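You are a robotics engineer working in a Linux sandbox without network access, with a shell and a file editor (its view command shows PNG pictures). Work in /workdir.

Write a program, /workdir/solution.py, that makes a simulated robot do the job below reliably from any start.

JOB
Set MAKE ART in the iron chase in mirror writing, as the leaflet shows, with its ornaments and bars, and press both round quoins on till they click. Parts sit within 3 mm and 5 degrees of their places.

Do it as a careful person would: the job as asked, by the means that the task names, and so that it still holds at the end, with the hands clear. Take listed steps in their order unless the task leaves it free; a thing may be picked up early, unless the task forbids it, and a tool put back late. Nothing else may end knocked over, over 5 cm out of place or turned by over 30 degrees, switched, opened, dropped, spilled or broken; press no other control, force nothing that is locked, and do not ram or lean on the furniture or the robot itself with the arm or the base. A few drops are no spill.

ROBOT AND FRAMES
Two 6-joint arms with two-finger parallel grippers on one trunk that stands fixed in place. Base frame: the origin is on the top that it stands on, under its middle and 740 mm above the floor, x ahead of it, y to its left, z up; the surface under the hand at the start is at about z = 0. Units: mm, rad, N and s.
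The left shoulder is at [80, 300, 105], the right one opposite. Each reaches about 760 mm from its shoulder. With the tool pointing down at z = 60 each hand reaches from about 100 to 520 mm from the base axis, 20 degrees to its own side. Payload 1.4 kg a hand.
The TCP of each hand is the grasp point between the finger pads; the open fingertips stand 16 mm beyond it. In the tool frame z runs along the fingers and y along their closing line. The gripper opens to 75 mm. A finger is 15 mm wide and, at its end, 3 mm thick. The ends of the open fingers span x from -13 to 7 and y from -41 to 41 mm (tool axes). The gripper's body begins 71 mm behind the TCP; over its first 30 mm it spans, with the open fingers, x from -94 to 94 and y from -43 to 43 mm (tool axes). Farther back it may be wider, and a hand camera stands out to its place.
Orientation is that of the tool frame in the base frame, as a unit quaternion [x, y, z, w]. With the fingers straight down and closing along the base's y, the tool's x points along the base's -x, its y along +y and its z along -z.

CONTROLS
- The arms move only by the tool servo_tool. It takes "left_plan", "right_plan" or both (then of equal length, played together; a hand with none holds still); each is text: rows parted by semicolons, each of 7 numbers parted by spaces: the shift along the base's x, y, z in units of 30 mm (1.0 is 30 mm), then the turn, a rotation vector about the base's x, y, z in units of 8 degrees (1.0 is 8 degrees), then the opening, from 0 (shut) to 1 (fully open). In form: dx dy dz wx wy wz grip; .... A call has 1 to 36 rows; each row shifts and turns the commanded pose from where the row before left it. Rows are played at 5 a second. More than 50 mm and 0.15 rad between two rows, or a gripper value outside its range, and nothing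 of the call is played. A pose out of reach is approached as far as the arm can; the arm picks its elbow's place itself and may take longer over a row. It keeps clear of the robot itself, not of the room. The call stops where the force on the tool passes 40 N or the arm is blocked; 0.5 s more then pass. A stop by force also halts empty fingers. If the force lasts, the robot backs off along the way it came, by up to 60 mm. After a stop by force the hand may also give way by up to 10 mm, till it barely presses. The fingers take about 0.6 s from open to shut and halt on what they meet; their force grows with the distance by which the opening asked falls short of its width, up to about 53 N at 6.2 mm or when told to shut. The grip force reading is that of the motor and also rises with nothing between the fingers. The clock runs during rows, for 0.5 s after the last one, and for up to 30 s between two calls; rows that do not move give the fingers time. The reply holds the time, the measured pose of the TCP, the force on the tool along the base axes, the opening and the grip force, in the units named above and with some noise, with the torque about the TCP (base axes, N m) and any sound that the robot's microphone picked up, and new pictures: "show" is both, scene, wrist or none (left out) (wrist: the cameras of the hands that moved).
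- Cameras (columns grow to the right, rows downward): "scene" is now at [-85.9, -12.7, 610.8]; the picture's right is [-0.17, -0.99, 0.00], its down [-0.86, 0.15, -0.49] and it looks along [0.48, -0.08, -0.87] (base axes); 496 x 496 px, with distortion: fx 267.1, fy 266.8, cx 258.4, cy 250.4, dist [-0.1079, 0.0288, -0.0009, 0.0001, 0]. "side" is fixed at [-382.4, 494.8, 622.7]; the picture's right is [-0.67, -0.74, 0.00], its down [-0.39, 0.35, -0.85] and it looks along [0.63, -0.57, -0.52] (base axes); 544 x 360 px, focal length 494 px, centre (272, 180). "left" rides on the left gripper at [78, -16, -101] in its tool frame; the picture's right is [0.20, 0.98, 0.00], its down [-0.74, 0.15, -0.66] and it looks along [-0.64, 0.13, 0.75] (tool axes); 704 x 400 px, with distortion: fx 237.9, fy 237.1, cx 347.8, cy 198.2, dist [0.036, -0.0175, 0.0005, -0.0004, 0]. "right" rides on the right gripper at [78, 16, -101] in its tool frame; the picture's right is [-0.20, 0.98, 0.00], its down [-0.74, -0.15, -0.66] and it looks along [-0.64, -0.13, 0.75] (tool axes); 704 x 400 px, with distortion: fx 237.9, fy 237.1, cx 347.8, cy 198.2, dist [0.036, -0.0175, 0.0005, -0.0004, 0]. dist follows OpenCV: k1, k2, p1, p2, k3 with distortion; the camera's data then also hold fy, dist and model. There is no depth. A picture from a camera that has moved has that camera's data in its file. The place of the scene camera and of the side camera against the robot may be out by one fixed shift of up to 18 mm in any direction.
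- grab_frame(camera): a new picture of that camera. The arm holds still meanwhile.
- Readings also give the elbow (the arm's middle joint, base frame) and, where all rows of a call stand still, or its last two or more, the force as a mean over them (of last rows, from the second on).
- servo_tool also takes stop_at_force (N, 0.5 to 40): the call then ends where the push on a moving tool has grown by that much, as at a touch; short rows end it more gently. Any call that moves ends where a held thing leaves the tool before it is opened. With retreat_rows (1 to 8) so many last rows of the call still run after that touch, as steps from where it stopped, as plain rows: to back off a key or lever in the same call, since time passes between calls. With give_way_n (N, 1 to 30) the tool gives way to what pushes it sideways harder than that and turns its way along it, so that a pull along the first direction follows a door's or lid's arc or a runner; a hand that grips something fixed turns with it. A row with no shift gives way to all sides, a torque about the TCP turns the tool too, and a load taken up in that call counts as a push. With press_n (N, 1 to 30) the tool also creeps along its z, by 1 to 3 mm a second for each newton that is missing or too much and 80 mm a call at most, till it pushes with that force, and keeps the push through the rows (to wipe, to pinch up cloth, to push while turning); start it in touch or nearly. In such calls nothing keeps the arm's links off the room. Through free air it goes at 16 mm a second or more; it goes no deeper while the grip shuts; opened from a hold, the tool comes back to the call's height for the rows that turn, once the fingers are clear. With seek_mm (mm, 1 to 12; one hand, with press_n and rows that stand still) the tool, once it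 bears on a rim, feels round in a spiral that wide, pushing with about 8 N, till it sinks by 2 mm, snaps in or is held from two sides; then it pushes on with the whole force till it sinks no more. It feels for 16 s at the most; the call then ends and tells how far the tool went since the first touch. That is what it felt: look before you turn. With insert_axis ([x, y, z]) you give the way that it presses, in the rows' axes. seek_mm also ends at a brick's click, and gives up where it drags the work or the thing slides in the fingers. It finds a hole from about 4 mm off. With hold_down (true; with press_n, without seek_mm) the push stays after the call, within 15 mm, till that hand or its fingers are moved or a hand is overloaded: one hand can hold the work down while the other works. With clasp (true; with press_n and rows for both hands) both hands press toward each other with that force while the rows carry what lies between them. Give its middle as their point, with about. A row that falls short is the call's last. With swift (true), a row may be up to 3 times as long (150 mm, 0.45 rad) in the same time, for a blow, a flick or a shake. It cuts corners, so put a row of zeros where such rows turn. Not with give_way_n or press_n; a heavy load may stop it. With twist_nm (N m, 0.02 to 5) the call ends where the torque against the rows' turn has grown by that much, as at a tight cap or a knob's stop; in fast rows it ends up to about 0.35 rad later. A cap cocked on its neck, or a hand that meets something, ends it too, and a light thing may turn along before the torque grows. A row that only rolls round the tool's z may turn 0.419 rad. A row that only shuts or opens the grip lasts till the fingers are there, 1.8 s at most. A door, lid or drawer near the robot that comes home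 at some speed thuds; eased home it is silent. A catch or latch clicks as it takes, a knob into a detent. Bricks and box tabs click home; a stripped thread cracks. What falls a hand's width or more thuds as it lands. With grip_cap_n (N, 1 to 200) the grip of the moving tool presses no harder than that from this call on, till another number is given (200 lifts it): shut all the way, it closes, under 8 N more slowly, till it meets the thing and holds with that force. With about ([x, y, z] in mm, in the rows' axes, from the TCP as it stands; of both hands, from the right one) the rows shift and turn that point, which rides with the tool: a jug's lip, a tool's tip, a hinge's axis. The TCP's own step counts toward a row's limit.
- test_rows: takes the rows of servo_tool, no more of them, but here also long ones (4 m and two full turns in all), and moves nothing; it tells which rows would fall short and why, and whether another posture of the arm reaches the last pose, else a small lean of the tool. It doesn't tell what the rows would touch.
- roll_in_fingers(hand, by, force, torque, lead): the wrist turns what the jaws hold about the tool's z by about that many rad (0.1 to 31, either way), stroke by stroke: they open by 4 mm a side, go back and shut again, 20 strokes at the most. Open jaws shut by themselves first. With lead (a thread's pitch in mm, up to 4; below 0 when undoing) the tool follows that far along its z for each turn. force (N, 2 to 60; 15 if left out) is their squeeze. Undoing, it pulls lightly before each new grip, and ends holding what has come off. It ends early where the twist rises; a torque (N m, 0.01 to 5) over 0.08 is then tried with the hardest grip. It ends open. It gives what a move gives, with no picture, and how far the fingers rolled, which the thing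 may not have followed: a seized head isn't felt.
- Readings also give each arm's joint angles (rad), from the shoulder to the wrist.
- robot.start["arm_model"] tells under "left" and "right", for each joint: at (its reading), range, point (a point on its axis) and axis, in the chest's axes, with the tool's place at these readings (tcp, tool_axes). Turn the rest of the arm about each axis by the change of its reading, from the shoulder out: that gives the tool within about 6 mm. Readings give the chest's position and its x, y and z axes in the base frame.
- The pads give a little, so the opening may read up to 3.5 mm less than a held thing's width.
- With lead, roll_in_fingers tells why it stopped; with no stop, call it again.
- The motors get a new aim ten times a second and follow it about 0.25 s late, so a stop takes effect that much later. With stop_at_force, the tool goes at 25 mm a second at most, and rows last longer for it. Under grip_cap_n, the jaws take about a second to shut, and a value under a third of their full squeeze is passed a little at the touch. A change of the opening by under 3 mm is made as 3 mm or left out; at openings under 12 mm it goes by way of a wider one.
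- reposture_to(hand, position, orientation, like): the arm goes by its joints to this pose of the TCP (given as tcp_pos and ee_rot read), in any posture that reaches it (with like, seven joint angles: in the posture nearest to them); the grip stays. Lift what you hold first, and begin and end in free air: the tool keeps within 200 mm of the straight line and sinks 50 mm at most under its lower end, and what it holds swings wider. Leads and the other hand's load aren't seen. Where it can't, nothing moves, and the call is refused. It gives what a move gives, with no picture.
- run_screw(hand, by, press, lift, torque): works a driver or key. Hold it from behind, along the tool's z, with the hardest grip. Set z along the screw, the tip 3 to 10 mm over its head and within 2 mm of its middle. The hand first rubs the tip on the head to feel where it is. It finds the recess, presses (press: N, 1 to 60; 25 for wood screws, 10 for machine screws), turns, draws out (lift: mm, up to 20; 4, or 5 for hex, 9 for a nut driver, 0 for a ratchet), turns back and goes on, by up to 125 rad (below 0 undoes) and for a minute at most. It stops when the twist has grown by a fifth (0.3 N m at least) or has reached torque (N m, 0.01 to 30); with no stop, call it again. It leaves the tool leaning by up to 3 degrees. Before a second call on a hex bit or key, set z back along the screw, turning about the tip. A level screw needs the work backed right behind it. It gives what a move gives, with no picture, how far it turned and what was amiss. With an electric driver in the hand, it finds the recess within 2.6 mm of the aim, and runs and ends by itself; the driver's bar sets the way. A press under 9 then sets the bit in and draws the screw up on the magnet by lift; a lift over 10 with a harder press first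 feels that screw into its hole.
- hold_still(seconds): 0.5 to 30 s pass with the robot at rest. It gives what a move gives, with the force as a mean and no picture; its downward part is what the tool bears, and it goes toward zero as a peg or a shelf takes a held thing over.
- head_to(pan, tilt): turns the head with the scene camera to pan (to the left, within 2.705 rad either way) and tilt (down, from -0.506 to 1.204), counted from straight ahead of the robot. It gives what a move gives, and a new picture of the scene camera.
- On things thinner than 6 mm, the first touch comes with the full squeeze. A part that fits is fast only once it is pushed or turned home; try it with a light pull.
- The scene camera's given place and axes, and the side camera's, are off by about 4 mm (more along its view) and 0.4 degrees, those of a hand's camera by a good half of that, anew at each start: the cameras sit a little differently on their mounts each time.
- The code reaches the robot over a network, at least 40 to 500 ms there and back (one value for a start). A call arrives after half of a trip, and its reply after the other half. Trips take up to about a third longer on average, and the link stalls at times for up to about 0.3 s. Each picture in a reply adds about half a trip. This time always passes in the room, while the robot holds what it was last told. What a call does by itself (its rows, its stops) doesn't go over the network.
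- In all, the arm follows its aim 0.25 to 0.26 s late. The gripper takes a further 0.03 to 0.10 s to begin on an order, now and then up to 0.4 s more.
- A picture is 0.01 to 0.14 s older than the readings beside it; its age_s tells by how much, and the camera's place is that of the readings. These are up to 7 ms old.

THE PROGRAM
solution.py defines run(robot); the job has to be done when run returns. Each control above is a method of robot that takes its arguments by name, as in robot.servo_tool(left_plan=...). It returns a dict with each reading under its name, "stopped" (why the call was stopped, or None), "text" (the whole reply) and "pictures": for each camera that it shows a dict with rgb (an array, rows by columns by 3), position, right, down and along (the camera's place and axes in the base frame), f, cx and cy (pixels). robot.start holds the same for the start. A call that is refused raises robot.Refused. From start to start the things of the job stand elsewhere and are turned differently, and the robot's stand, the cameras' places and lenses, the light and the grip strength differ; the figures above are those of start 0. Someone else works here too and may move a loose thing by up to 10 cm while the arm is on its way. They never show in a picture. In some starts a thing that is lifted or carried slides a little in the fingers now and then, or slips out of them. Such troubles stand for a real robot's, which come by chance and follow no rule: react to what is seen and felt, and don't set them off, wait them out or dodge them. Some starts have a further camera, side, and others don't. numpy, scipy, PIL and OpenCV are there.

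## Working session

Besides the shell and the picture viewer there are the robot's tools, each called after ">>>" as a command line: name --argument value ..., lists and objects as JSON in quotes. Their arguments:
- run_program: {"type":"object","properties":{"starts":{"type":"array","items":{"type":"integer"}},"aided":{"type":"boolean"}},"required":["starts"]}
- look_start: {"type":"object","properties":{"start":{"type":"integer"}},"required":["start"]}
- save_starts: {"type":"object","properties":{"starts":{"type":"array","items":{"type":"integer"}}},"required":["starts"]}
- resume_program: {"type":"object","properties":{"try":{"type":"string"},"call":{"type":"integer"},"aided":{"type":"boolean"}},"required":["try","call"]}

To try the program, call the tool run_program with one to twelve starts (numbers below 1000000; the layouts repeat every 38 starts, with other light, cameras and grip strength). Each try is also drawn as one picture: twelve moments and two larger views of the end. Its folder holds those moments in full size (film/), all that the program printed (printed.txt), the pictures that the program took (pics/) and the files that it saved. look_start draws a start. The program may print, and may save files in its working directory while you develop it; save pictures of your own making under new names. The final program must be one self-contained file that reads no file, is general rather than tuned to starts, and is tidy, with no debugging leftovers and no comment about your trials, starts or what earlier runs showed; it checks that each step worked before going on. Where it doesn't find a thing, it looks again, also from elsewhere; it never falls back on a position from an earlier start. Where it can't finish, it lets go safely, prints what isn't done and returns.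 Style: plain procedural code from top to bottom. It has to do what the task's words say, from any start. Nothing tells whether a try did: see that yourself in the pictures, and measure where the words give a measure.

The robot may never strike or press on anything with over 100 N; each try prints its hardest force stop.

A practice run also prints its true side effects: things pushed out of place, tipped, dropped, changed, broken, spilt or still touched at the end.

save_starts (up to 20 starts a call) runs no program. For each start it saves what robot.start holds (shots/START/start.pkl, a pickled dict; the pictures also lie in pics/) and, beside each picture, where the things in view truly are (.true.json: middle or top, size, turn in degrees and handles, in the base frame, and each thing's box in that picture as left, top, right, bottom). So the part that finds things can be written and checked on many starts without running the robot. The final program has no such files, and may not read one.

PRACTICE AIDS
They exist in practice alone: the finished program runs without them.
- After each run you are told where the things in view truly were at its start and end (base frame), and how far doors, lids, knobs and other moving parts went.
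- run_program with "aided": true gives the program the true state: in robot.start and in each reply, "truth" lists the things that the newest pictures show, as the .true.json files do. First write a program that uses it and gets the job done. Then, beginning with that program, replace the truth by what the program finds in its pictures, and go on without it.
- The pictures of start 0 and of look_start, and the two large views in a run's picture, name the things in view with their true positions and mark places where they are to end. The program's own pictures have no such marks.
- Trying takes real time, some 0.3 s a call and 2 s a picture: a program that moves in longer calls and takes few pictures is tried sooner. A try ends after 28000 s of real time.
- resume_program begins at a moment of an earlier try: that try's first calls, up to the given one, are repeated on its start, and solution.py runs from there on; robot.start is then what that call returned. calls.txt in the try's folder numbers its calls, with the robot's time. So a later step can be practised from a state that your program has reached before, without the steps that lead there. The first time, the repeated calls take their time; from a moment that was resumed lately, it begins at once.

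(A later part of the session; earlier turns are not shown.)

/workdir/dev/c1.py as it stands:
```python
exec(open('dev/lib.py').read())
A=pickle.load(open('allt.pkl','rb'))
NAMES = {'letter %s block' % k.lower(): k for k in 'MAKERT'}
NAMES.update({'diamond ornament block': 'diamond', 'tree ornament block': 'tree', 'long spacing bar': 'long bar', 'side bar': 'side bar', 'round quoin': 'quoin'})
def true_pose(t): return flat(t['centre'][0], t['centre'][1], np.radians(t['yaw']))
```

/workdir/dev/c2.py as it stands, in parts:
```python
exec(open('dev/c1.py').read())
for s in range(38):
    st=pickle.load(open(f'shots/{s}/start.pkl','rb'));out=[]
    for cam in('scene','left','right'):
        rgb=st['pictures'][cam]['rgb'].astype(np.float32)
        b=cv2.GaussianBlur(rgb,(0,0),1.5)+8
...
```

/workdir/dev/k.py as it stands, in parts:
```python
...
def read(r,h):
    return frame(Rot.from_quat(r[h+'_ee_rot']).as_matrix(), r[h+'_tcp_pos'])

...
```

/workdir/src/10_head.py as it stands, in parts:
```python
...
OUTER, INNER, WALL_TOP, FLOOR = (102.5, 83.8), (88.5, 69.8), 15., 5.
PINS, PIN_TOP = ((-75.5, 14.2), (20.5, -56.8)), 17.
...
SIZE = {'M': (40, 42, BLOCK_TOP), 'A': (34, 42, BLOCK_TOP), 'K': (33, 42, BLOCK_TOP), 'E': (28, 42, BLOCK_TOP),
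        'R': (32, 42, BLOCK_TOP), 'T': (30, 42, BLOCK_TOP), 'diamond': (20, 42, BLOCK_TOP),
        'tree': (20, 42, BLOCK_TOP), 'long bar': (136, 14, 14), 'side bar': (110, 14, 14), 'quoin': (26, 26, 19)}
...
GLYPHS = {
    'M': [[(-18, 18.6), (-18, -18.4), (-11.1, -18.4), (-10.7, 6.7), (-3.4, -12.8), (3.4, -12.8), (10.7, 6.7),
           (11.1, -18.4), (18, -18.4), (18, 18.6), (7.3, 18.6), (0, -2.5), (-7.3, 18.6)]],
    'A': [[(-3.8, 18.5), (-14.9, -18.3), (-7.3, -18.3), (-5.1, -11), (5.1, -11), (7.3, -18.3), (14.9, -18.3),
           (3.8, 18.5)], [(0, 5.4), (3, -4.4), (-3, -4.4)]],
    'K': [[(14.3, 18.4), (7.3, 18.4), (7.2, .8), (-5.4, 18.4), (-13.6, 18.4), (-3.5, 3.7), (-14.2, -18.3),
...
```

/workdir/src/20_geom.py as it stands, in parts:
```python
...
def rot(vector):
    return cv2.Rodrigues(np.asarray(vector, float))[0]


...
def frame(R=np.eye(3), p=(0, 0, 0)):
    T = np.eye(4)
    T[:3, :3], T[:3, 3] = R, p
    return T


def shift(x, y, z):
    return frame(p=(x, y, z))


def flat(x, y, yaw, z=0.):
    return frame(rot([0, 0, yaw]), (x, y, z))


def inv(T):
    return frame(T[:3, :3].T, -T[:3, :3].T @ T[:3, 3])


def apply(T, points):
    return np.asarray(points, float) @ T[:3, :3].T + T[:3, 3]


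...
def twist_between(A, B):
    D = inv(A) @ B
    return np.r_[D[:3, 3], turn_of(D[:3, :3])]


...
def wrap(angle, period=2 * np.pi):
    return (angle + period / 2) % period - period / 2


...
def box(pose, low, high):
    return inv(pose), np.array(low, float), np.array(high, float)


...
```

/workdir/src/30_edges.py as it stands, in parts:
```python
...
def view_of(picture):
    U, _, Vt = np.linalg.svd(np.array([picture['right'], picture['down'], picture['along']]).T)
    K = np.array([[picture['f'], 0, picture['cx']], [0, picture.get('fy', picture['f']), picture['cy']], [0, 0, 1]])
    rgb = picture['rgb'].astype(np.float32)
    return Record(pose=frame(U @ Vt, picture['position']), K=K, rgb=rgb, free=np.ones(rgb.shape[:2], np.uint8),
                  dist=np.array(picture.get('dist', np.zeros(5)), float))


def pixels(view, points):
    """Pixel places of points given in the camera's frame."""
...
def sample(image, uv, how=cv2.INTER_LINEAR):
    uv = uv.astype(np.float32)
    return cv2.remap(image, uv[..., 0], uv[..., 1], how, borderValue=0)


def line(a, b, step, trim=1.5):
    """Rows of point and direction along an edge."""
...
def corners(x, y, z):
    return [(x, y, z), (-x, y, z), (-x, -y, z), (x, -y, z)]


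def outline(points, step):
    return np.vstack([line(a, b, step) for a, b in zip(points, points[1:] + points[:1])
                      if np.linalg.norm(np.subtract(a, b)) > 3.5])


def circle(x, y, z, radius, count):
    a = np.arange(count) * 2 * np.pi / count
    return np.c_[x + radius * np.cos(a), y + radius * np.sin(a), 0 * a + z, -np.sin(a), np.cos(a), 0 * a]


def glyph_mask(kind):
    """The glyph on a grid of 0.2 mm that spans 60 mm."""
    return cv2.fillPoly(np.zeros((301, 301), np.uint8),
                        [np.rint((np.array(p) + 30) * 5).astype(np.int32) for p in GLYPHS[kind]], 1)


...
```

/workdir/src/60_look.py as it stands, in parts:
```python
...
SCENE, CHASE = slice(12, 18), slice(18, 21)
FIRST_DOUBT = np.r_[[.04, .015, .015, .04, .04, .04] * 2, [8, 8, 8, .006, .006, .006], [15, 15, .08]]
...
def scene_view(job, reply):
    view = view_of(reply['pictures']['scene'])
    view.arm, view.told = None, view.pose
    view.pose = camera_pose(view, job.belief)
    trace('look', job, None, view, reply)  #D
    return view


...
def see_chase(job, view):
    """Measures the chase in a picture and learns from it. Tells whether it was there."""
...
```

```bash
cd /workdir && python3 - <<'E'
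import cv2,numpy as np
L=[(25,'scene'),(11,'scene'),(14,'scene'),(25,'left'),(17,'left'),(22,'left'),(37,'left')]
ims=[cv2.putText(cv2.imread(f'shots/{s}/pics/000_{c}.png'),str(s),(5,22),0,.7,(0,0,255),2) for s,c in L]
top=np.hstack(ims[:3]);pad=lambda i:cv2.copyMakeBorder(i,0,0,0,top.shape[1]-i.shape[1],0)
cv2.imwrite('v/a.png',np.vstack([top,pad(np.hstack(ims[3:5])),pad(np.hstack(ims[5:7]))]))
import pickle
for s,c in L:
    a=pickle.load(open(f'shots/{s}/start.pkl','rb'))['pictures'][c]['rgb'];b=cv2.imread(f'shots/{s}/pics/000_{c}.png')[:,:,::-1]
    print(s,c,np.abs(a.astype(int)-b).mean(),np.median(a.reshape(-1,3),0))
E
```

```text
25 scene 0.0 [196. 183. 163.]
11 scene 0.0 [179. 172. 161.]
14 scene 0.0 [176. 183. 173.]
25 left 0.0 [144. 152. 144.]
17 left 0.0 [139. 128. 107.]
22 left 0.0 [163. 141. 133.]
37 left 0.0 [125. 153. 168.]
```

View /workdir/v/a.png

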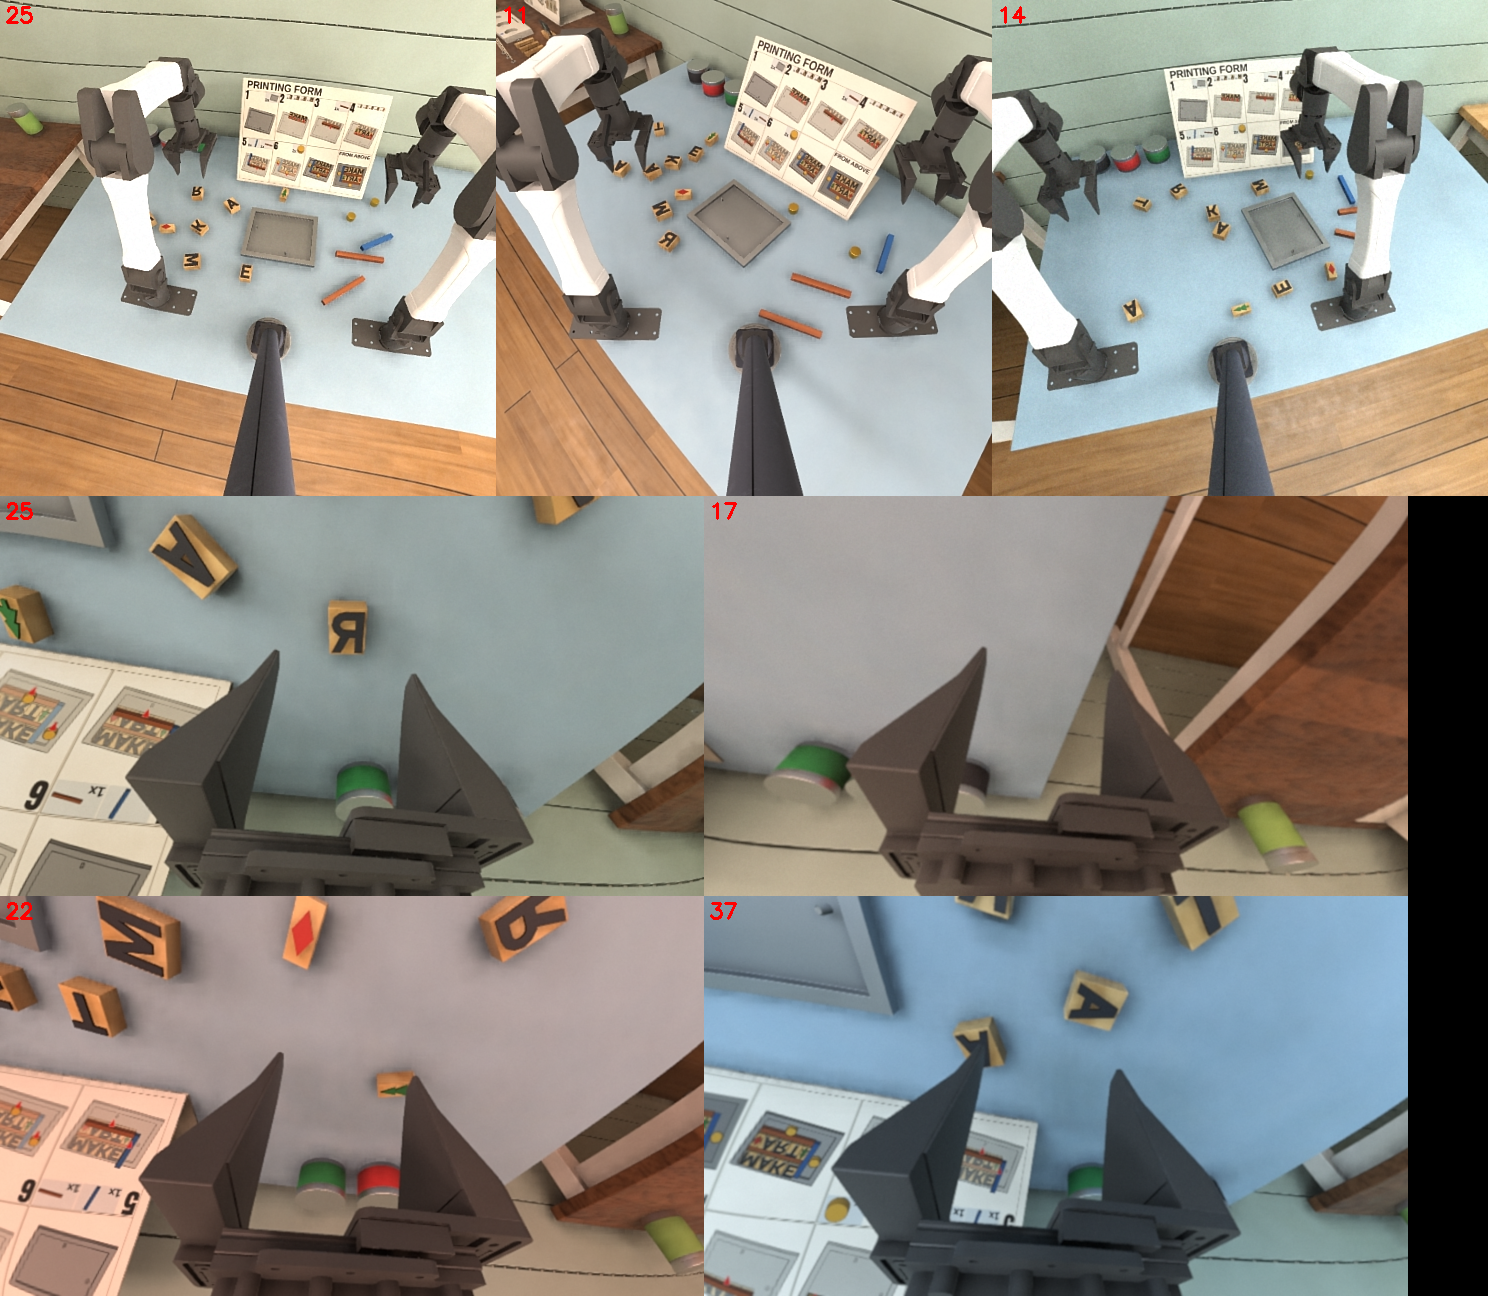

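```bash
cd /workdir && cat > dev/c3.py <<'E'
exec(open('dev/c1.py').read())
def tones(rgb):
    logs=np.log(cv2.GaussianBlur(rgb,(0,0),.8)+10)
    s=logs[::4,::4].reshape(-1,3);s=s[s[:,1]>np.percentile(s[:,1],90)-.6]
    o=np.argsort(s[:,2]-s[:,0]);t=np.median(s[o[int(.8*len(o)):int(.95*len(o))]],0)
    return logs-t
ims=[]
for cams in (('scene',),('left','right')):
  for mode in (0,1):
    acc=np.zeros((600,700,3));cnt=np.zeros((600,700))
    for s in range(38):
        st=pickle.load(open(f'shots/{s}/start.pkl','rb'))
        for cam in cams:
            v=view_of(st['pictures'][cam]);L=tones(v.rgb)
            m=np.zeros(L.shape[:2],np.uint8)
            for t in json.load(open(f'shots/{s}/pics/000_{cam}.true.json'))['things'] if isinstance(json.load(open(f'shots/{s}/pics/000_{cam}.true.json')),dict) else json.load(open(f'shots/{s}/pics/000_{cam}.true.json')):
                b=[x for k,x in t.items() if 'box' in k]
                if b and (t['name'] in NAMES or 'chase' in t['name'] or 'leaflet' in t['name']):
                    l,tp,r,bt=map(int,b[0]);m[max(tp,0):bt,max(l,0):r]=1
            P=L[m>0]
            warm=P[:,0]-P[:,2];red=P[:,0]-P[:,1]
            y=red if mode==0 else P[:,0]
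            X=np.clip((warm+1.2)*200,0,699).astype(int);Y=np.clip(((1.4-y)*250 if mode==0 else (.8-y)*220),0,599).astype(int)
            np.add.at(acc,(Y,X),np.exp(P)*(150,175,195));np.add.at(cnt,(Y,X),1)
    im=np.clip(acc/np.maximum(cnt,1)[...,None],0,255);a=np.clip(np.log1p(cnt)/np.log(25),0,1)[...,None]
    im=(im*a+255*(1-a))[...,::-1].astype(np.uint8).copy()
    for w in np.arange(-1,2.3,.5):
        cv2.line(im,(int((w+1.2)*200),0),(int((w+1.2)*200),599),(0,0,0),1);cv2.putText(im,'%.1f'%w,(int((w+1.2)*200),595),0,.4,(0,0,255))
    for y in np.arange(-2,1.5,.25):
        Y=int((1.4-y)*250 if mode==0 else (.8-y)*220);cv2.line(im,(0,Y),(699,Y),(180,180,180),1);cv2.putText(im,'%.2f'%y,(0,Y),0,.4,(0,0,255))
    ims.append(im)
cv2.imwrite('v/a.png',np.vstack([np.hstack(ims[:2]),np.hstack(ims[2:])]))
E
head -c 600 shots/4/pics/000_scene.true.json; python3 dev/c3.py
```

```text
{"time_s": 0.0, "things": [{"name": "iron chase", "centre": [364.0, 12.0, 8.0], "size": [205.0, 168.0, 15.0], "yaw": 146.0, "tilt": 0, "foot_top_z": [0.0, 15.0], "box": [233, 167, 330, 249]}, {"name": "letter m block", "centre": [558.0, 315.0, 12.0], "size": [40.0, 42.0, 23.0], "yaw": 114.0, "tilt": 0, "foot_top_z": [0.0, 23.0], "box": [191, 137, 200, 151]}, {"name": "letter a block", "centre": [421.0, 445.0, 12.0], "size": [34.0, 42.0, 23.0], "yaw": -90.0, "tilt": 0, "foot_top_z": [0.0, 23.0], "box": [128, 164, 145, 180]}, {"name": "letter k block", "centre": [388.0, 205.0, 12.0], "size": [33
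```

View /workdir/v/a.png

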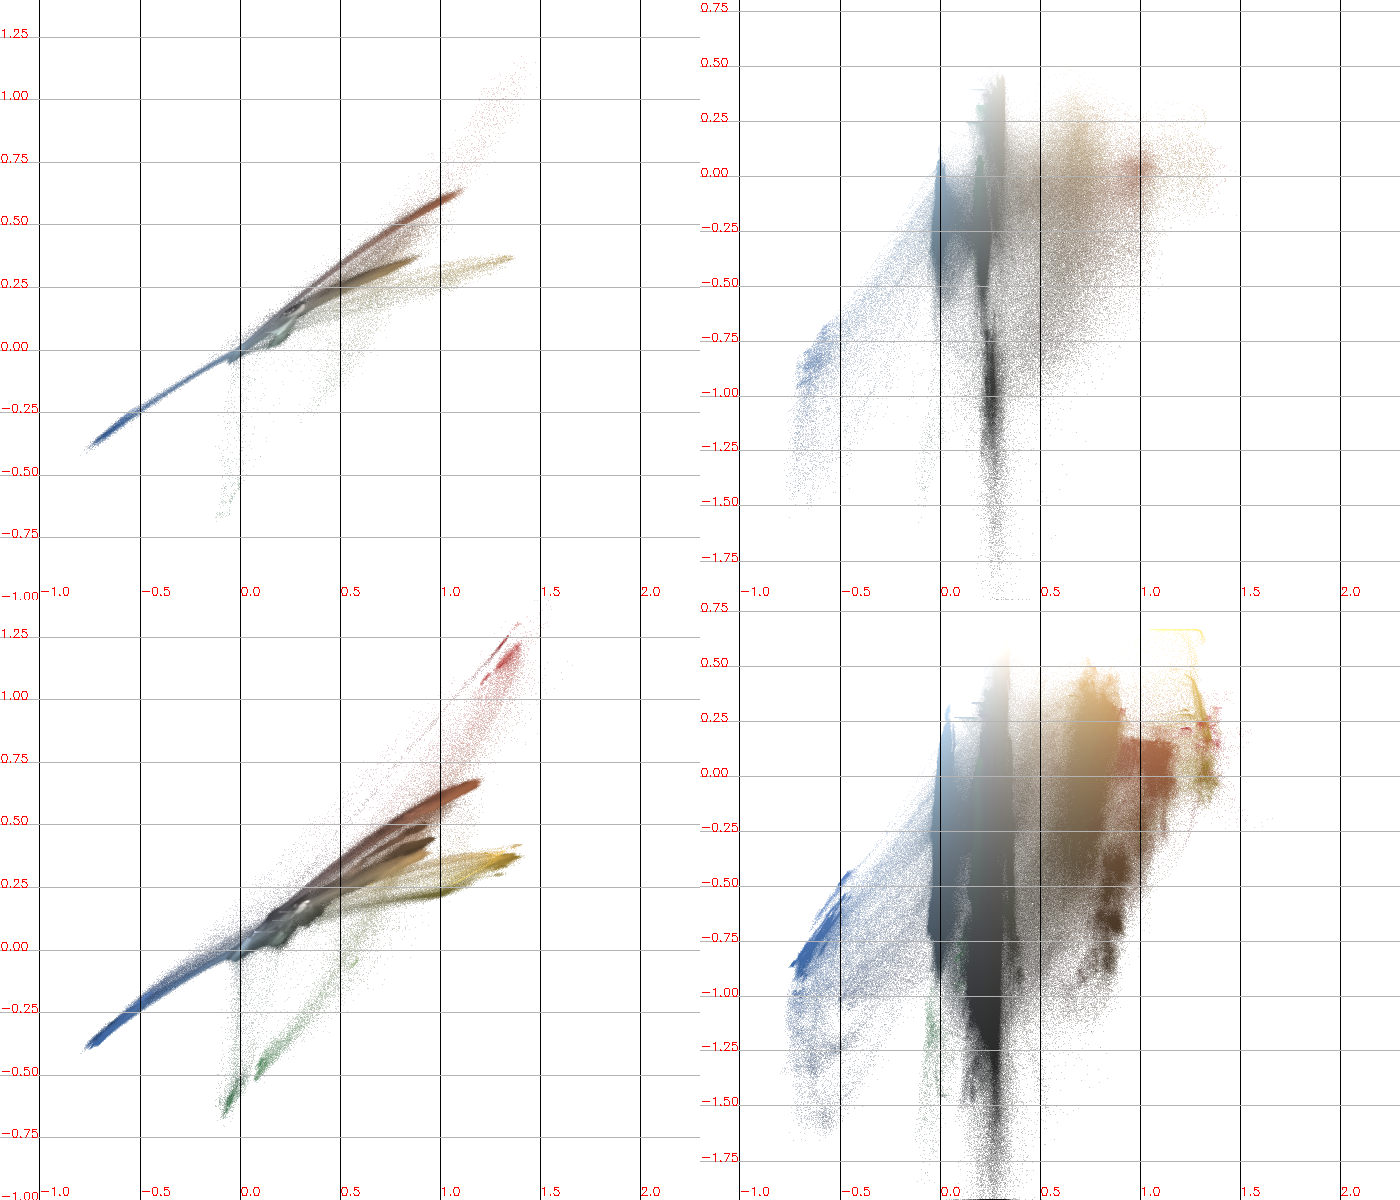

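```bash
cd /workdir && cat > src/70_find.py <<'E'
# ---------------------------------------------------------------- finding the chase, the leaflet and the parts

GROUND = np.stack(np.meshgrid(np.arange(-200., 801, 10), np.arange(-850., 851, 10), 0., indexing='ij'), -1)[:, :, 0]
LEAFLET = frame(rot([np.radians(63), 0, 0]))   # the sheet's plane, from the middle of its lower edge
TOUCH = np.ones((3, 3), np.uint8)


def sort_colours(view):
    """Sorts a picture's pixels by their colour against the table's, the bluest of its large bright areas."""
    logs = np.log(cv2.GaussianBlur(view.rgb, (0, 0), .8) + 10)
    some = logs[::4, ::4][view.free[::4, ::4] > 0]
    some = some[some[:, 1] > np.percentile(some[:, 1], 90) - .6]
    order = np.argsort(some[:, 2] - some[:, 0])
    logs -= np.median(some[order[int(.82 * len(order)):int(.96 * len(order))]], 0)
    light, warm, red = logs[..., 0], logs[..., 0] - logs[..., 2], logs[..., 0] - logs[..., 1]
    colours = {'table': (abs(warm) < .11) & (abs(red) < .1) & (light > -.8),
               'iron': (abs(warm - .23) < .12) & (abs(red - .13) < .07) & (light > -.8) & (light < .1),
               'paper': (abs(warm - .28) < .1) & (red > .11) & (light > .05),
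               'block': (warm > .5) & (red > .35 * warm) & (red < .51 * warm),
               'long bar': (warm > .65) & (red > .52 * warm) & (red < .68 * warm),
               'side bar': warm < -.35,
               'quoin': (warm > .8) & (red > .15 * warm) & (red < .34 * warm),
               'diamond': (warm > .7) & (red > .68 * warm),
               'tree': red < .3 * warm - .2,
               'relief': np.exp(light - np.maximum(0, red - .35)),
               'seen': np.ones_like(light)}
    view.colours = {name: (mask * view.free).astype(np.float32) for name, mask in colours.items()}


def colour_at(view, points, *names):
    """How much of these colours the view shows at points of the base frame, given as rows and columns."""
    if not hasattr(view, 'colours'):
        sort_colours(view)
    uv = pixels(view, apply(inv(view.pose), points))
    return [sample(view.colours[name], uv) for name in names]


def search_flat(score, low, high):
    """The x, y and turn within a range that score best. score takes a stack of poses."""
    random = np.random.default_rng(1)
    tries, spread = random.uniform(low, high, (12000, 3)), np.array([20, 20, .12])
    for _ in range(8):
        poses = np.tile(np.eye(4), (len(tries), 1, 1))
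        poses[:, :3, :3], poses[:, :2, 3] = Rotation.from_euler('z', tries[:, 2:]).as_matrix(), tries[:, :2]
        scores = np.concatenate([score(some) for some in np.array_split(poses, len(poses) // 1000)])
        best = tries[np.argsort(-scores)[:25]]
        tries, spread = np.vstack([best, np.repeat(best, 40, 0) + random.normal(size=(1000, 3)) * spread]), .65 * spread
    return best[0], scores.max()


def shown_share(views, poses, points, name):
    """For each pose, the share of its points that the views show in a colour."""
    placed = np.einsum('pij,nj->pni', poses[:, :3, :3], points) + poses[:, None, :3, 3]
    return np.mean([colour_at(view, placed, name)[0].mean(1) for view in views], 0)


def find_chase(job, views):
    """Finds the chase in the scene camera's pictures, up to a half turn. Tells whether it did."""
    rim = outline(corners(OUTER[0] - 7, OUTER[1] - 7, WALL_TOP), 20)[:, :3]
    around = outline(corners(OUTER[0] + 14, OUTER[1] + 14, 4), 22)[:, :3]
    middle = outline(corners(45, 35, FLOOR), 40)[:, :3]
    place, score = search_flat(
        lambda poses: shown_share(views, poses, rim, 'iron') + shown_share(views, poses, around, 'table')
        - shown_share(views, poses, np.vstack([rim, middle]), 'table'), (50, -500, 0), (600, 500, np.pi))
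    trace('say', job, 'chase found', place, score)  #D
    place[2] = job.belief[CHASE][2] + wrap(place[2] - job.belief[CHASE][2], np.pi)
    job.belief[CHASE], job.chase = place, flat(*place)
    job.doubt[CHASE], job.doubt[:, CHASE] = 0, 0
    job.doubt[CHASE, CHASE] = np.diag(FIRST_DOUBT[CHASE] ** 2)
    return score > .9 and any([see_chase(job, view) for view in views])


def pin_signs(view, chase):
    """How much more the view shows pins where this pose of the chase has them than where a half turn has."""
    signs = []
    for pose in (chase, chase @ flat(0, 0, np.pi)):
        for (x, y), along in zip(PINS, ((0, 1, 0), (1, 0, 0))):
            points = np.array([[(x, y, z) + step * np.array(along) for z in (6, 9, 12, 15, 17)]
                               for step in np.arange(-14, 15, 2)])
            shade, seen = colour_at(view, apply(pose, points), 'relief', 'seen')
            shade = np.log(shade + .05)
            bump = np.abs(shade[4:-4] - (shade[:-8] + shade[8:]) / 2).mean(1)
            signs.append(bump[1:-1].max() if seen.min() > .99 else np.nan)
    return np.nansum(np.subtract(signs[:2], signs[2:]))


def find_leaflet(job, views):
    """Finds the leaflet, and notes it, the wall behind it and the strip with the tins as things in the way."""
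    def sheet(x, y, step):
        return apply(LEAFLET, outline(corners(x, y, 0), step)[:, :3] + (0, 148.5, 0))

    edge, within, around = sheet(203, 142, 30), sheet(120, 70, 40), sheet(222, 160, 30)
    place, score = search_flat(
        lambda poses: shown_share(views, poses, np.vstack([edge, within]), 'paper')
        - shown_share(views, poses, around, 'paper') - shown_share(views, poses, edge, 'table'),
        (200, -600, -2.7), (800, 600, -.45))
    trace('say', job, 'leaflet found', place, score)  #D
    if score < .2:
        return False
    pose = flat(*place)
    job.furniture = [box(pose @ LEAFLET, (-218, -10, -100), (218, 305, 4)), box(pose, (-2000, 195, 0), (2000, 900, 900))]
    job.tins = [box(pose, (-2000, 75, 0), (2000, 195, 58))]
    return True


def block_templates():
    """Each block's face at each turn, on a grid of 1.5 mm: kinds and turns, the face, and its bare wood."""
    grid = np.stack(np.meshgrid(*[np.arange(-19, 20) * 1.5] * 2, indexing='ij'), -1)
    names, faces, woods = [], [], []
    for kind in GLYPHS:
        glyph = cv2.GaussianBlur(glyph_mask(kind).astype(np.float32), (0, 0), 6)
        for yaw in np.arange(48) * np.pi / 24:
            local = grid @ rot([0, 0, yaw])[:2, :2]
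            names.append((kind, yaw))
            faces.append((np.abs(local) < np.array(SIZE[kind][:2]) / 2 - .3).all(-1).ravel())
            woods.append(1 - sample(glyph, (local + 30) * 5).ravel())
    return names, np.array(faces, np.float32), np.array(woods, np.float32)


TEMPLATES = block_templates()


def read_block(view, near):
    """The kind, pose and merit of the block that fits best about a point of its underside."""
    names, faces, woods = TEMPLATES
    grid = np.stack(np.meshgrid(*[np.arange(-33, 34) * 1.5] * 2, 22., indexing='ij'), -1)[:, :, 0] + near
    relief, table, seen, red, green = [
        np.lib.stride_tricks.sliding_window_view(image, (39, 39)).reshape(29 * 29, -1)
        for image in colour_at(view, grid, 'relief', 'table', 'seen', 'diamond', 'tree')]
    weights = faces / faces.sum(1, keepdims=True)
    pattern = woods - (weights * woods).sum(1, keepdims=True)
    pattern /= np.sqrt((weights * pattern ** 2).sum(1, keepdims=True))
    spread = np.sqrt(np.maximum(relief ** 2 @ weights.T - (relief @ weights.T) ** 2, .01))
    merit = relief @ (weights * pattern).T / spread - (table + 3 * (1 - seen)) @ weights.T
    for kind, colour in (('diamond', red), ('tree', green)):
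        wanted = np.array([name[0] == kind for name in names])
        shown = np.minimum(colour @ weights.T / .08, 1)
        merit -= .3 * np.abs(shown - wanted)
    at, which = np.unravel_index(merit.argmax(), merit.shape)
    x, y = near[:2] + 1.5 * (np.array(divmod(at, 29)) - 14)
    return names[which][0], flat(x, y, names[which][1], near[2]), merit.max()


def sightings(view, level=0.):
    """The kind, rough pose and merit of each part that a hand's camera shows well, lying at that level."""
    grid = np.stack(np.meshgrid(*[np.arange(-110, 111) * 3.] * 2, 0., indexing='ij'), -1)[:, :, 0]
    steep = np.linalg.norm(grid, axis=2) < 1.6 * (view.pose[2, 3] - level)
    grid += (*view.pose[:2, 3], level)
    wood = cv2.GaussianBlur(colour_at(view, grid + (0, 0, 16), 'block')[0], (0, 0), 4)
    peaks = (wood > .15) & (wood == cv2.dilate(wood, np.ones((9, 9)))) & steep & (cv2.blur(wood, (41, 41)) < .45)
    found = [read_block(view, near) for near in grid[peaks]]
    for kind in ('long bar', 'side bar', 'quoin'):
        mask = (colour_at(view, grid + (0, 0, .65 * SIZE[kind][2]), kind)[0] > .5).astype(np.uint8)
        count, labels = cv2.connectedComponents(cv2.morphologyEx(mask, cv2.MORPH_CLOSE, TOUCH))
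        for points in (grid[labels == k] for k in range(1, count) if steep[labels == k].mean() > .5):
            _, sizes, axes = np.linalg.svd(points[:, :2] - points[:, :2].mean(0), full_matrices=False)
            length, width = np.resize(sizes, 2) * np.sqrt(12 / len(points))
            if abs(length - SIZE[kind][0]) < 17 and 8 < width < 36:
                found.append((kind, flat(*points[:, :2].mean(0), np.arctan2(*axes[0, ::-1]), level), .8))
    return sorted((sighting for sighting in found if sighting[2] > .6), key=lambda sighting: -sighting[2])
E
cat > dev/c4.py <<'E'
exec(open('dev/c1.py').read())
def trace(what,job,*a):
    if what=='say': job.log.append((a[1].round(2),round(float(a[2]),2)))
    if what=='fit': job.log.append(round(a[2].share,2))
LF={}
for s in range(38):
    st=pickle.load(open(f'shots/{s}/start.pkl','rb'))
    job=Record(belief=np.zeros(21),doubt=np.diag(FIRST_DOUBT**2),parts=[],log=[])
    t0=time.time()
    v=scene_view(job,st);ok=find_chase(job,[v]);t1=time.time()
    T=[true_pose(t) for t in A[s] if 'chase' in t['name']][0]
    d=twist_between(T,job.chase);ps=pin_signs(v,job.chase)*np.sign(np.cos(d[5]))
    ok2=find_leaflet(job,[v]);LF[s]=job.log[-1][0]
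    lf=[(true_pose(t)@shift(0,-96.5,0)) for t in A[s] if 'leaflet' in t['name']]
    P=inv(flat(*LF[s]))
    print(s,ok,job.log[0][1],job.log[1:-1],d[:2].round(0),'%.1f'%np.degrees(wrap(d[5],np.pi)),'pins %.2f'%ps,ok2,job.log[-1],twist_between(lf[0],flat(*LF[s]))[[0,1,5]] if lf else '','tin',[apply(P,t['centre'])[:2].round() for t in A[s] if 'tin' in t['name']],'part',max(apply(P,t['centre'])[1].round() for t in A[s] if t['name'] in NAMES),'%.1f %.1f'%(t1-t0,time.time()-t1))
pickle.dump(LF,open('leaflets.pkl','wb'))
E
python3 dev/c4.py 2>&1 | sed 's/array//g'
```

```text
0 True 2.0 [np.float64(1.0)] [10. -0.] -0.3 pins 0.22 True (([529.06, -61.16,  -1.58]), 0.86)  tin [([-432.,  101.])] part -10.0 0.7 0.5
1 True 2.0 [np.float64(0.99)] [6. 6.] -0.6 pins 0.25 True (([500.06, 304.19,  -1.59]), 0.88)  tin [] part -65.0 0.6 0.5
2 True 2.0 [np.float64(0.97)] [1. 1.] -0.1 pins 0.25 True (([572.61, -38.35,  -1.54]), 0.91)  tin [([-354.,  137.])] part -66.0 0.6 0.6
3 True 2.0 [np.float64(0.94)] [-5.  4.] 0.2 pins 0.07 True (([563.57,  69.66,  -1.6 ]), 0.88) [-3.2  13.   -0.01] tin [] part -43.0 0.7 0.6
4 True 2.0 [np.float64(1.0)] [ 1. -3.] 0.0 pins 0.10 True (([ 422.04, -160.55,   -2.31]), 0.66) [ 0.28 10.63  0.03] tin [] part -126.0 0.7 0.6
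5 True 2.0 [np.float64(0.98)] [-2. -1.] -0.8 pins 0.26 True (([513.75, 232.37,  -1.65]), 0.87)  tin [([-446.,   85.])] part -70.0 0.7 0.5
6 True 2.0 [np.float64(0.99)] [-1. 11.] -0.2 pins 0.50 True (([ 573.7 , -178.97,   -1.67]), 0.68) [-5.24 27.67 -0.03] tin [] part -69.0 0.6 0.5
7 True 2.0 [np.float64(0.99)] [-3.  9.] -0.2 pins 0.27 True (([ 562.4 , -195.61,   -1.57]), 0.63) [-0.89 24.89 -0.03] tin [] part 31.0 0.6 0.5
8 True 2.0 [np.float64(0.98)] [-10.  -3.] -0.3 pins 0.27 True (([556.8 , -85.55,  -1.5 ]), 0.83)  tin [([-396.,  156.])] part -50.0 0.6 0.5
9 True 2.0 [np.float64(0.97)] [-10.  -2.] 0.0 pins 0.07 True (([545.68, -47.53,  -1.66]), 0.89)  tin [([-380.,  120.])] part -32.0 0.6 0.5
10 True 1.98 [np.float64(0.98)] [9. 4.] 0.2 pins 0.39 True (([ 553.75, -178.32,   -1.59]), 0.67) [ 2.56 25.28 -0.  ] tin [] part -80.0 0.7 0.5
11 True 2.0 [np.float64(0.99)] [0. 6.] -0.0 pins 0.15 True (([463.3 , -90.03,  -2.3 ]), 0.53) [-0.   17.1  -0.05] tin [] part -28.0 0.7 0.6
12 True 2.0 [np.float64(0.99)] [-10.  -4.] 0.0 pins 0.40 True (([ 565.47, -259.73,   -1.68]), 0.57) [-3.   17.22 -0.  ] tin [] part -34.0 0.6 0.6
13 True 2.0 [np.float64(0.97)] [ 0. -2.] 0.5 pins 0.33 True (([561.78, -49.27,  -1.57]), 0.88)  tin [([-369.,  138.])] part -52.0 0.7 0.6
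14 True 2.0 [np.float64(0.99)] [-1. -4.] 0.1 pins 0.18 True (([ 576.8 , -165.71,   -1.62]), 0.67) [-0.24 19.18  0.  ] tin [] part -79.0 0.7 0.6
15 True 2.0 [np.float64(0.99)] [2. 7.] 0.5 pins 0.20 True (([ 584.11, -352.02,   -1.54]), 0.89)  tin [([-568.,  132.])] part -19.0 0.7 0.6
16 True 2.0 [np.float64(0.93)] [-4. -4.] 0.3 pins 0.09 True (([568.54, -55.83,  -1.57]), 0.89)  tin [([-376.,  131.])] part -66.0 0.7 0.5
17 True 2.0 [np.float64(0.97)] [-5.  0.] 0.0 pins 0.13 True (([ 572.03, -360.32,   -1.6 ]), 0.86)  tin [([-584.,  110.])] part -64.0 0.6 0.6
18 True 2.0 [np.float64(0.97)] [-11.  -2.] 0.8 pins 0.23 True (([557.12, -32.33,  -1.55]), 0.89)  tin [([-349.,  149.])] part -54.0 0.7 0.6
19 True 2.0 [np.float64(0.98)] [3. 1.] -0.3 pins 0.33 True (([628.5 , -56.61,  -0.89]), 0.87)  tin [([-467.,   96.])] part 6.0 0.7 0.5
20 True 2.0 [np.float64(0.95)] [2. 3.] 0.1 pins 0.17 True (([ 380.56, -178.54,   -2.4 ]), 0.85) [-2.23 17.15  0.01] tin [] part -19.0 0.7 0.6
21 True 2.0 [np.float64(0.9)] [9. 1.] -0.1 pins 0.13 True (([511.29, 242.67,  -1.55]), 0.86)  tin [] part -80.0 0.7 0.6
22 True 2.0 [np.float64(1.0)] [2. 6.] -0.4 pins 0.20 True (([585.37, -92.46,  -1.56]), 0.92)  tin [([-411.,  118.])] part 18.0 0.7 0.6
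23 True 2.0 [np.float64(0.96)] [-6.  4.] -0.3 pins 0.35 True (([ 567.32, -225.98,   -1.63]), 0.62) [-10.84  21.88   0.01] tin [] part -76.0 0.7 0.6
24 True 2.0 [np.float64(0.98)] [-6.  8.] -0.2 pins 0.16 True (([ 584.07, -109.07,   -1.63]), 0.83)  tin [([-434.,   74.])] part -108.0 0.7 0.6
25 True 2.0 [np.float64(0.98)] [-5. -4.] -0.3 pins 0.16 True (([665.8 ,  28.34,  -1.75]), 0.21)  tin [([-333.,  -77.])] part -130.0 0.7 0.6
26 True 2.0 [np.float64(0.98)] [9. 4.] 0.2 pins 0.27 True (([553.95, -68.23,  -1.59]), 0.91)  tin [([-391.,  138.])] part -55.0 0.7 0.6
27 True 2.0 [np.float64(0.99)] [-1. -1.] 0.1 pins 0.41 True (([566.12, -90.09,  -1.53]), 0.87)  tin [([-405.,  135.])] part -48.0 0.7 0.6
28 True 2.0 [np.float64(0.97)] [-13.   8.] -0.8 pins 0.17 True (([585.03,  15.61,  -1.56]), 0.88)  tin [([-303.,  117.])] part -79.0 0.6 0.5
29 True 2.0 [np.float64(0.99)] [1. 7.] -0.1 pins 0.09 True (([524.51, -92.16,  -1.6 ]), 0.8)  tin [([-465.,   96.])] part -116.0 0.6 0.6
30 True 1.98 [np.float64(0.99)] [-3. -6.] 0.4 pins 0.22 True (([555.96, -17.45,  -1.55]), 0.89)  tin [([-434.,  152.])] part -58.0 0.6 0.5
31 True 2.0 [np.float64(0.96)] [5. 2.] 0.0 pins 0.16 True (([ 582.54, -115.4 ,   -1.58]), 0.8)  tin [([-436.,   97.])] part -73.0 0.7 0.6
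32 True 2.0 [np.float64(0.99)] [-3. -2.] -0.2 pins 0.35 True (([ 452.02, -114.12,   -2.28]), 0.67) [-7.25 12.05  0.01] tin [] part -63.0 0.7 0.6
33 True 2.0 [np.float64(0.99)] [-3. 11.] -0.3 pins 0.18 True (([ 728.44, -297.44,   -0.78]), 0.24) [ 97.78 188.18   0.84] tin [] part 153.0 0.7 0.6
34 True 2.0 [np.float64(1.0)] [ 7. -3.] -0.1 pins 0.20 True (([578.56,  99.82,  -1.56]), 0.83) [ 7.81 17.91 -0.01] tin [] part -54.0 0.7 0.6
35 True 2.0 [np.float64(0.99)] [-2.  6.] -0.2 pins 0.30 True (([579.34, -79.99,  -1.58]), 0.89)  tin [([-401.,  116.])] part -62.0 0.7 0.6
36 True 2.0 [np.float64(0.97)] [3. 6.] 0.4 pins 0.29 True (([ 583.82, -260.24,   -1.58]), 0.89)  tin [([-481.,   96.])] part -68.0 0.7 0.6
37 True 2.0 [np.float64(0.99)] [ 5. -4.] 0.1 pins 0.32 True (([563.46,  88.5 ,  -1.66]), 0.85) [ 8.6 15.4 -0. ] tin [] part 4.0 0.6 0.6
```

```bash
cd /workdir && cat > dev/c5.py <<'E'
exec(open('dev/c1.py').read())
LF=pickle.load(open('leaflets.pkl','rb'));ims=[]
for s in (20,34,37,2):
    st=pickle.load(open(f'shots/{s}/start.pkl','rb'));v=view_of(st['pictures']['scene'])
    im=cv2.resize(v.rgb[:,:,::-1].astype(np.uint8),None,fx=3,fy=3,interpolation=cv2.INTER_CUBIC)
    poses=[(flat(*LF[s]),(0,0,255))]+[(true_pose(t)@shift(0,-96.5,0),(0,160,0)) for t in A[s] if 'leaflet' in t['name']]
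    for P,c in poses:
        uv=pixels(v,apply(inv(v.pose)@P@LEAFLET,outline(corners(210,148.5,0),10)[:,:3]+(0,148.5,0)))
        for p in uv: cv2.circle(im,tuple(np.rint((p+.5)*3-.5).astype(int).tolist()),1,c,-1)
    x,y=(uv.mean(0)*3).astype(int);im=cv2.copyMakeBorder(im,400,400,400,400,0);ims.append(im[y+400-280:y+400+280,x+400-340:x+400+340])
cv2.imwrite('v/a.png',np.vstack([np.hstack(ims[:2]),np.hstack(ims[2:])]))
print([t for t in A[20] if 'leaflet' in t['name']])
E
python3 dev/c5.py
```

```text
[{'name': 'leaflet', 'centre': [432.0, -239.0, 133.0], 'size': [420.0, 193.0, 265.0], 'yaw': -138.0, 'tilt': 0, 'foot_top_z': [0.0, 265.0], 'box': [-59, 88, 29, 276]}]
```

View /workdir/v/a.png

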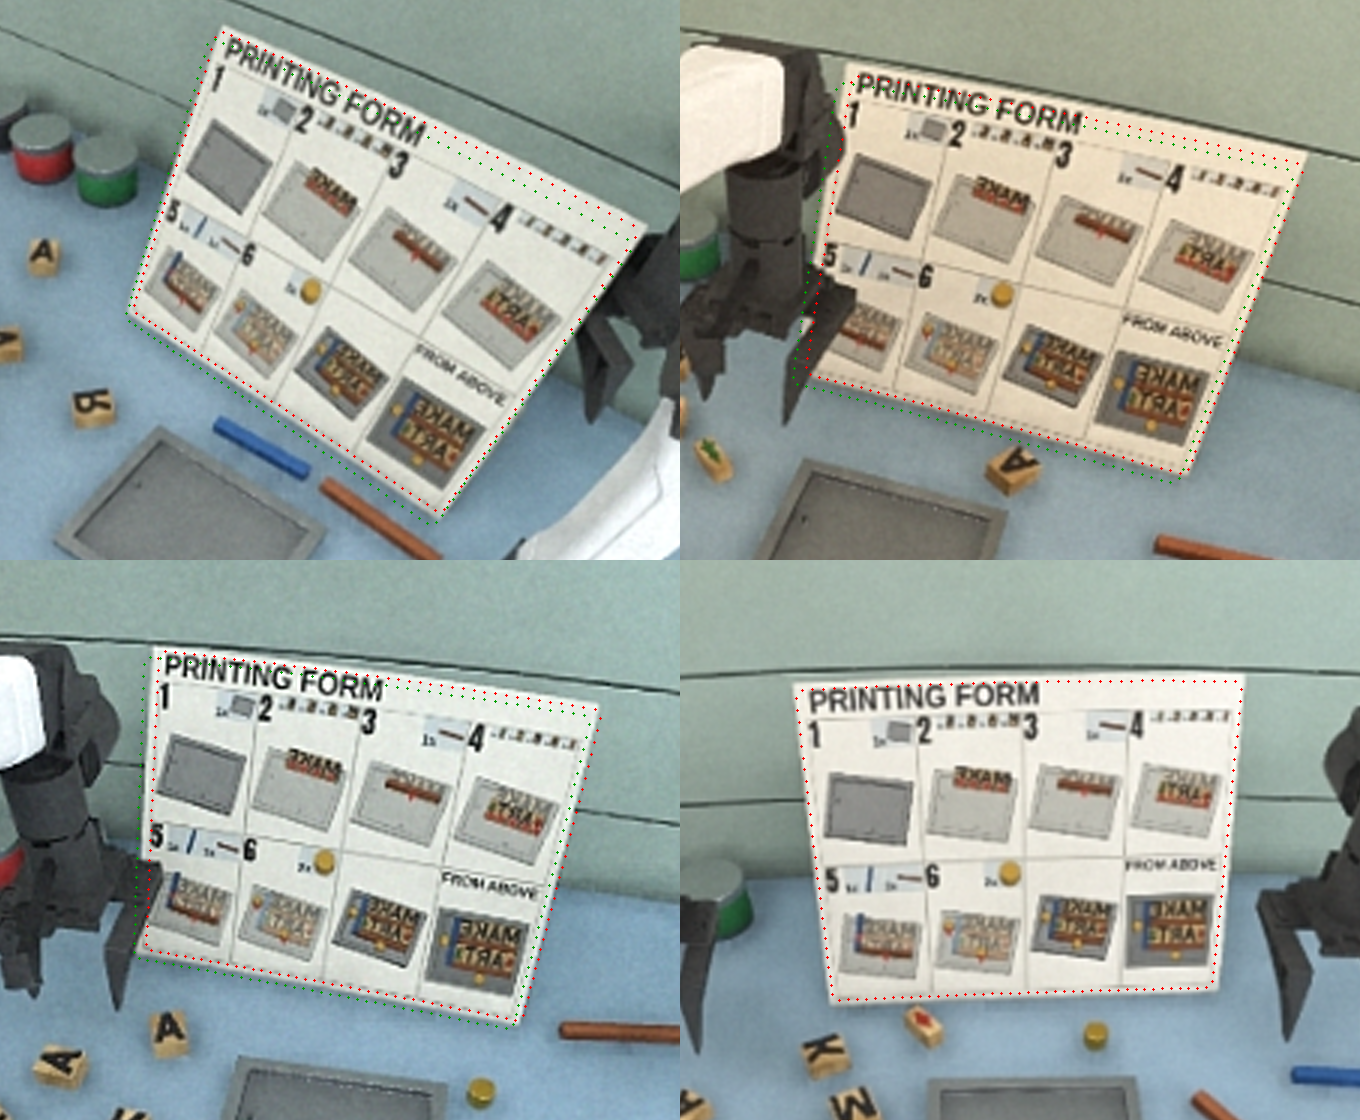

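```bash
cd /workdir && python3 - <<'E'
s=open('src/70_find.py').read()
s=s.replace("'paper': (abs(warm - .28) < .1) & (red > .11) & (light > .05),","'paper': (abs(warm - .25) < .17) & ((red > .11) | (view.rgb[..., 0] > 240)) & (light > .05),")
open('src/70_find.py','w').write(s)
E
cat > dev/c6.py <<'E'
exec(open('dev/c1.py').read())
V=[]
for s in range(38):
    lf=[true_pose(t) for t in A[s] if 'leaflet' in t['name']]
    if lf: V.append((view_of(pickle.load(open(f'shots/{s}/start.pkl','rb'))['pictures']['scene']),lf[0]))
def prof(pts):
    return np.mean([colour_at(v,apply(P,pts),'paper')[0].mean(1) for v,P in V],0).round(2)
xs=np.arange(-190,191,10.)
ds=np.arange(-115,-70,3.);print(ds,prof(np.array([[(x,d,0) for x in xs] for d in ds])))
ds=np.arange(20,120,6.);print(ds,prof(np.array([[(x,d,265) for x in xs] for d in ds])))
ds=np.arange(195,230,3.)
for sg in (1,-1): print(ds,prof(np.array([[(sg*d,-96.5+t*165,t*265) for t in np.linspace(.1,.9,20)] for d in ds])))
E
python3 dev/c6.py
```

```text
[-115. -112. -109. -106. -103. -100.  -97.  -94.  -91.  -88.  -85.  -82.  -79.  -76.  -73.] [0.   0.   0.   0.   0.   0.   0.01 0.06 0.21 0.34 0.47 0.6  0.72 0.79 0.82]
[ 20.  26.  32.  38.  44.  50.  56.  62.  68.  74.  80.  86.  92.  98. 104. 110. 116.] [0.65 0.56 0.53 0.54 0.59 0.68 0.7  0.57 0.33 0.28 0.29 0.16 0.09 0.04 0.04 0.04 0.03]
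[195. 198. 201. 204. 207. 210. 213. 216. 219. 222. 225. 228.] [0.53 0.58 0.59 0.54 0.48 0.33 0.23 0.18 0.1  0.08 0.07 0.09]
[195. 198. 201. 204. 207. 210. 213. 216. 219. 222. 225. 228.] [0.74 0.78 0.81 0.78 0.73 0.62 0.5  0.35 0.23 0.1  0.01 0.  ]
```

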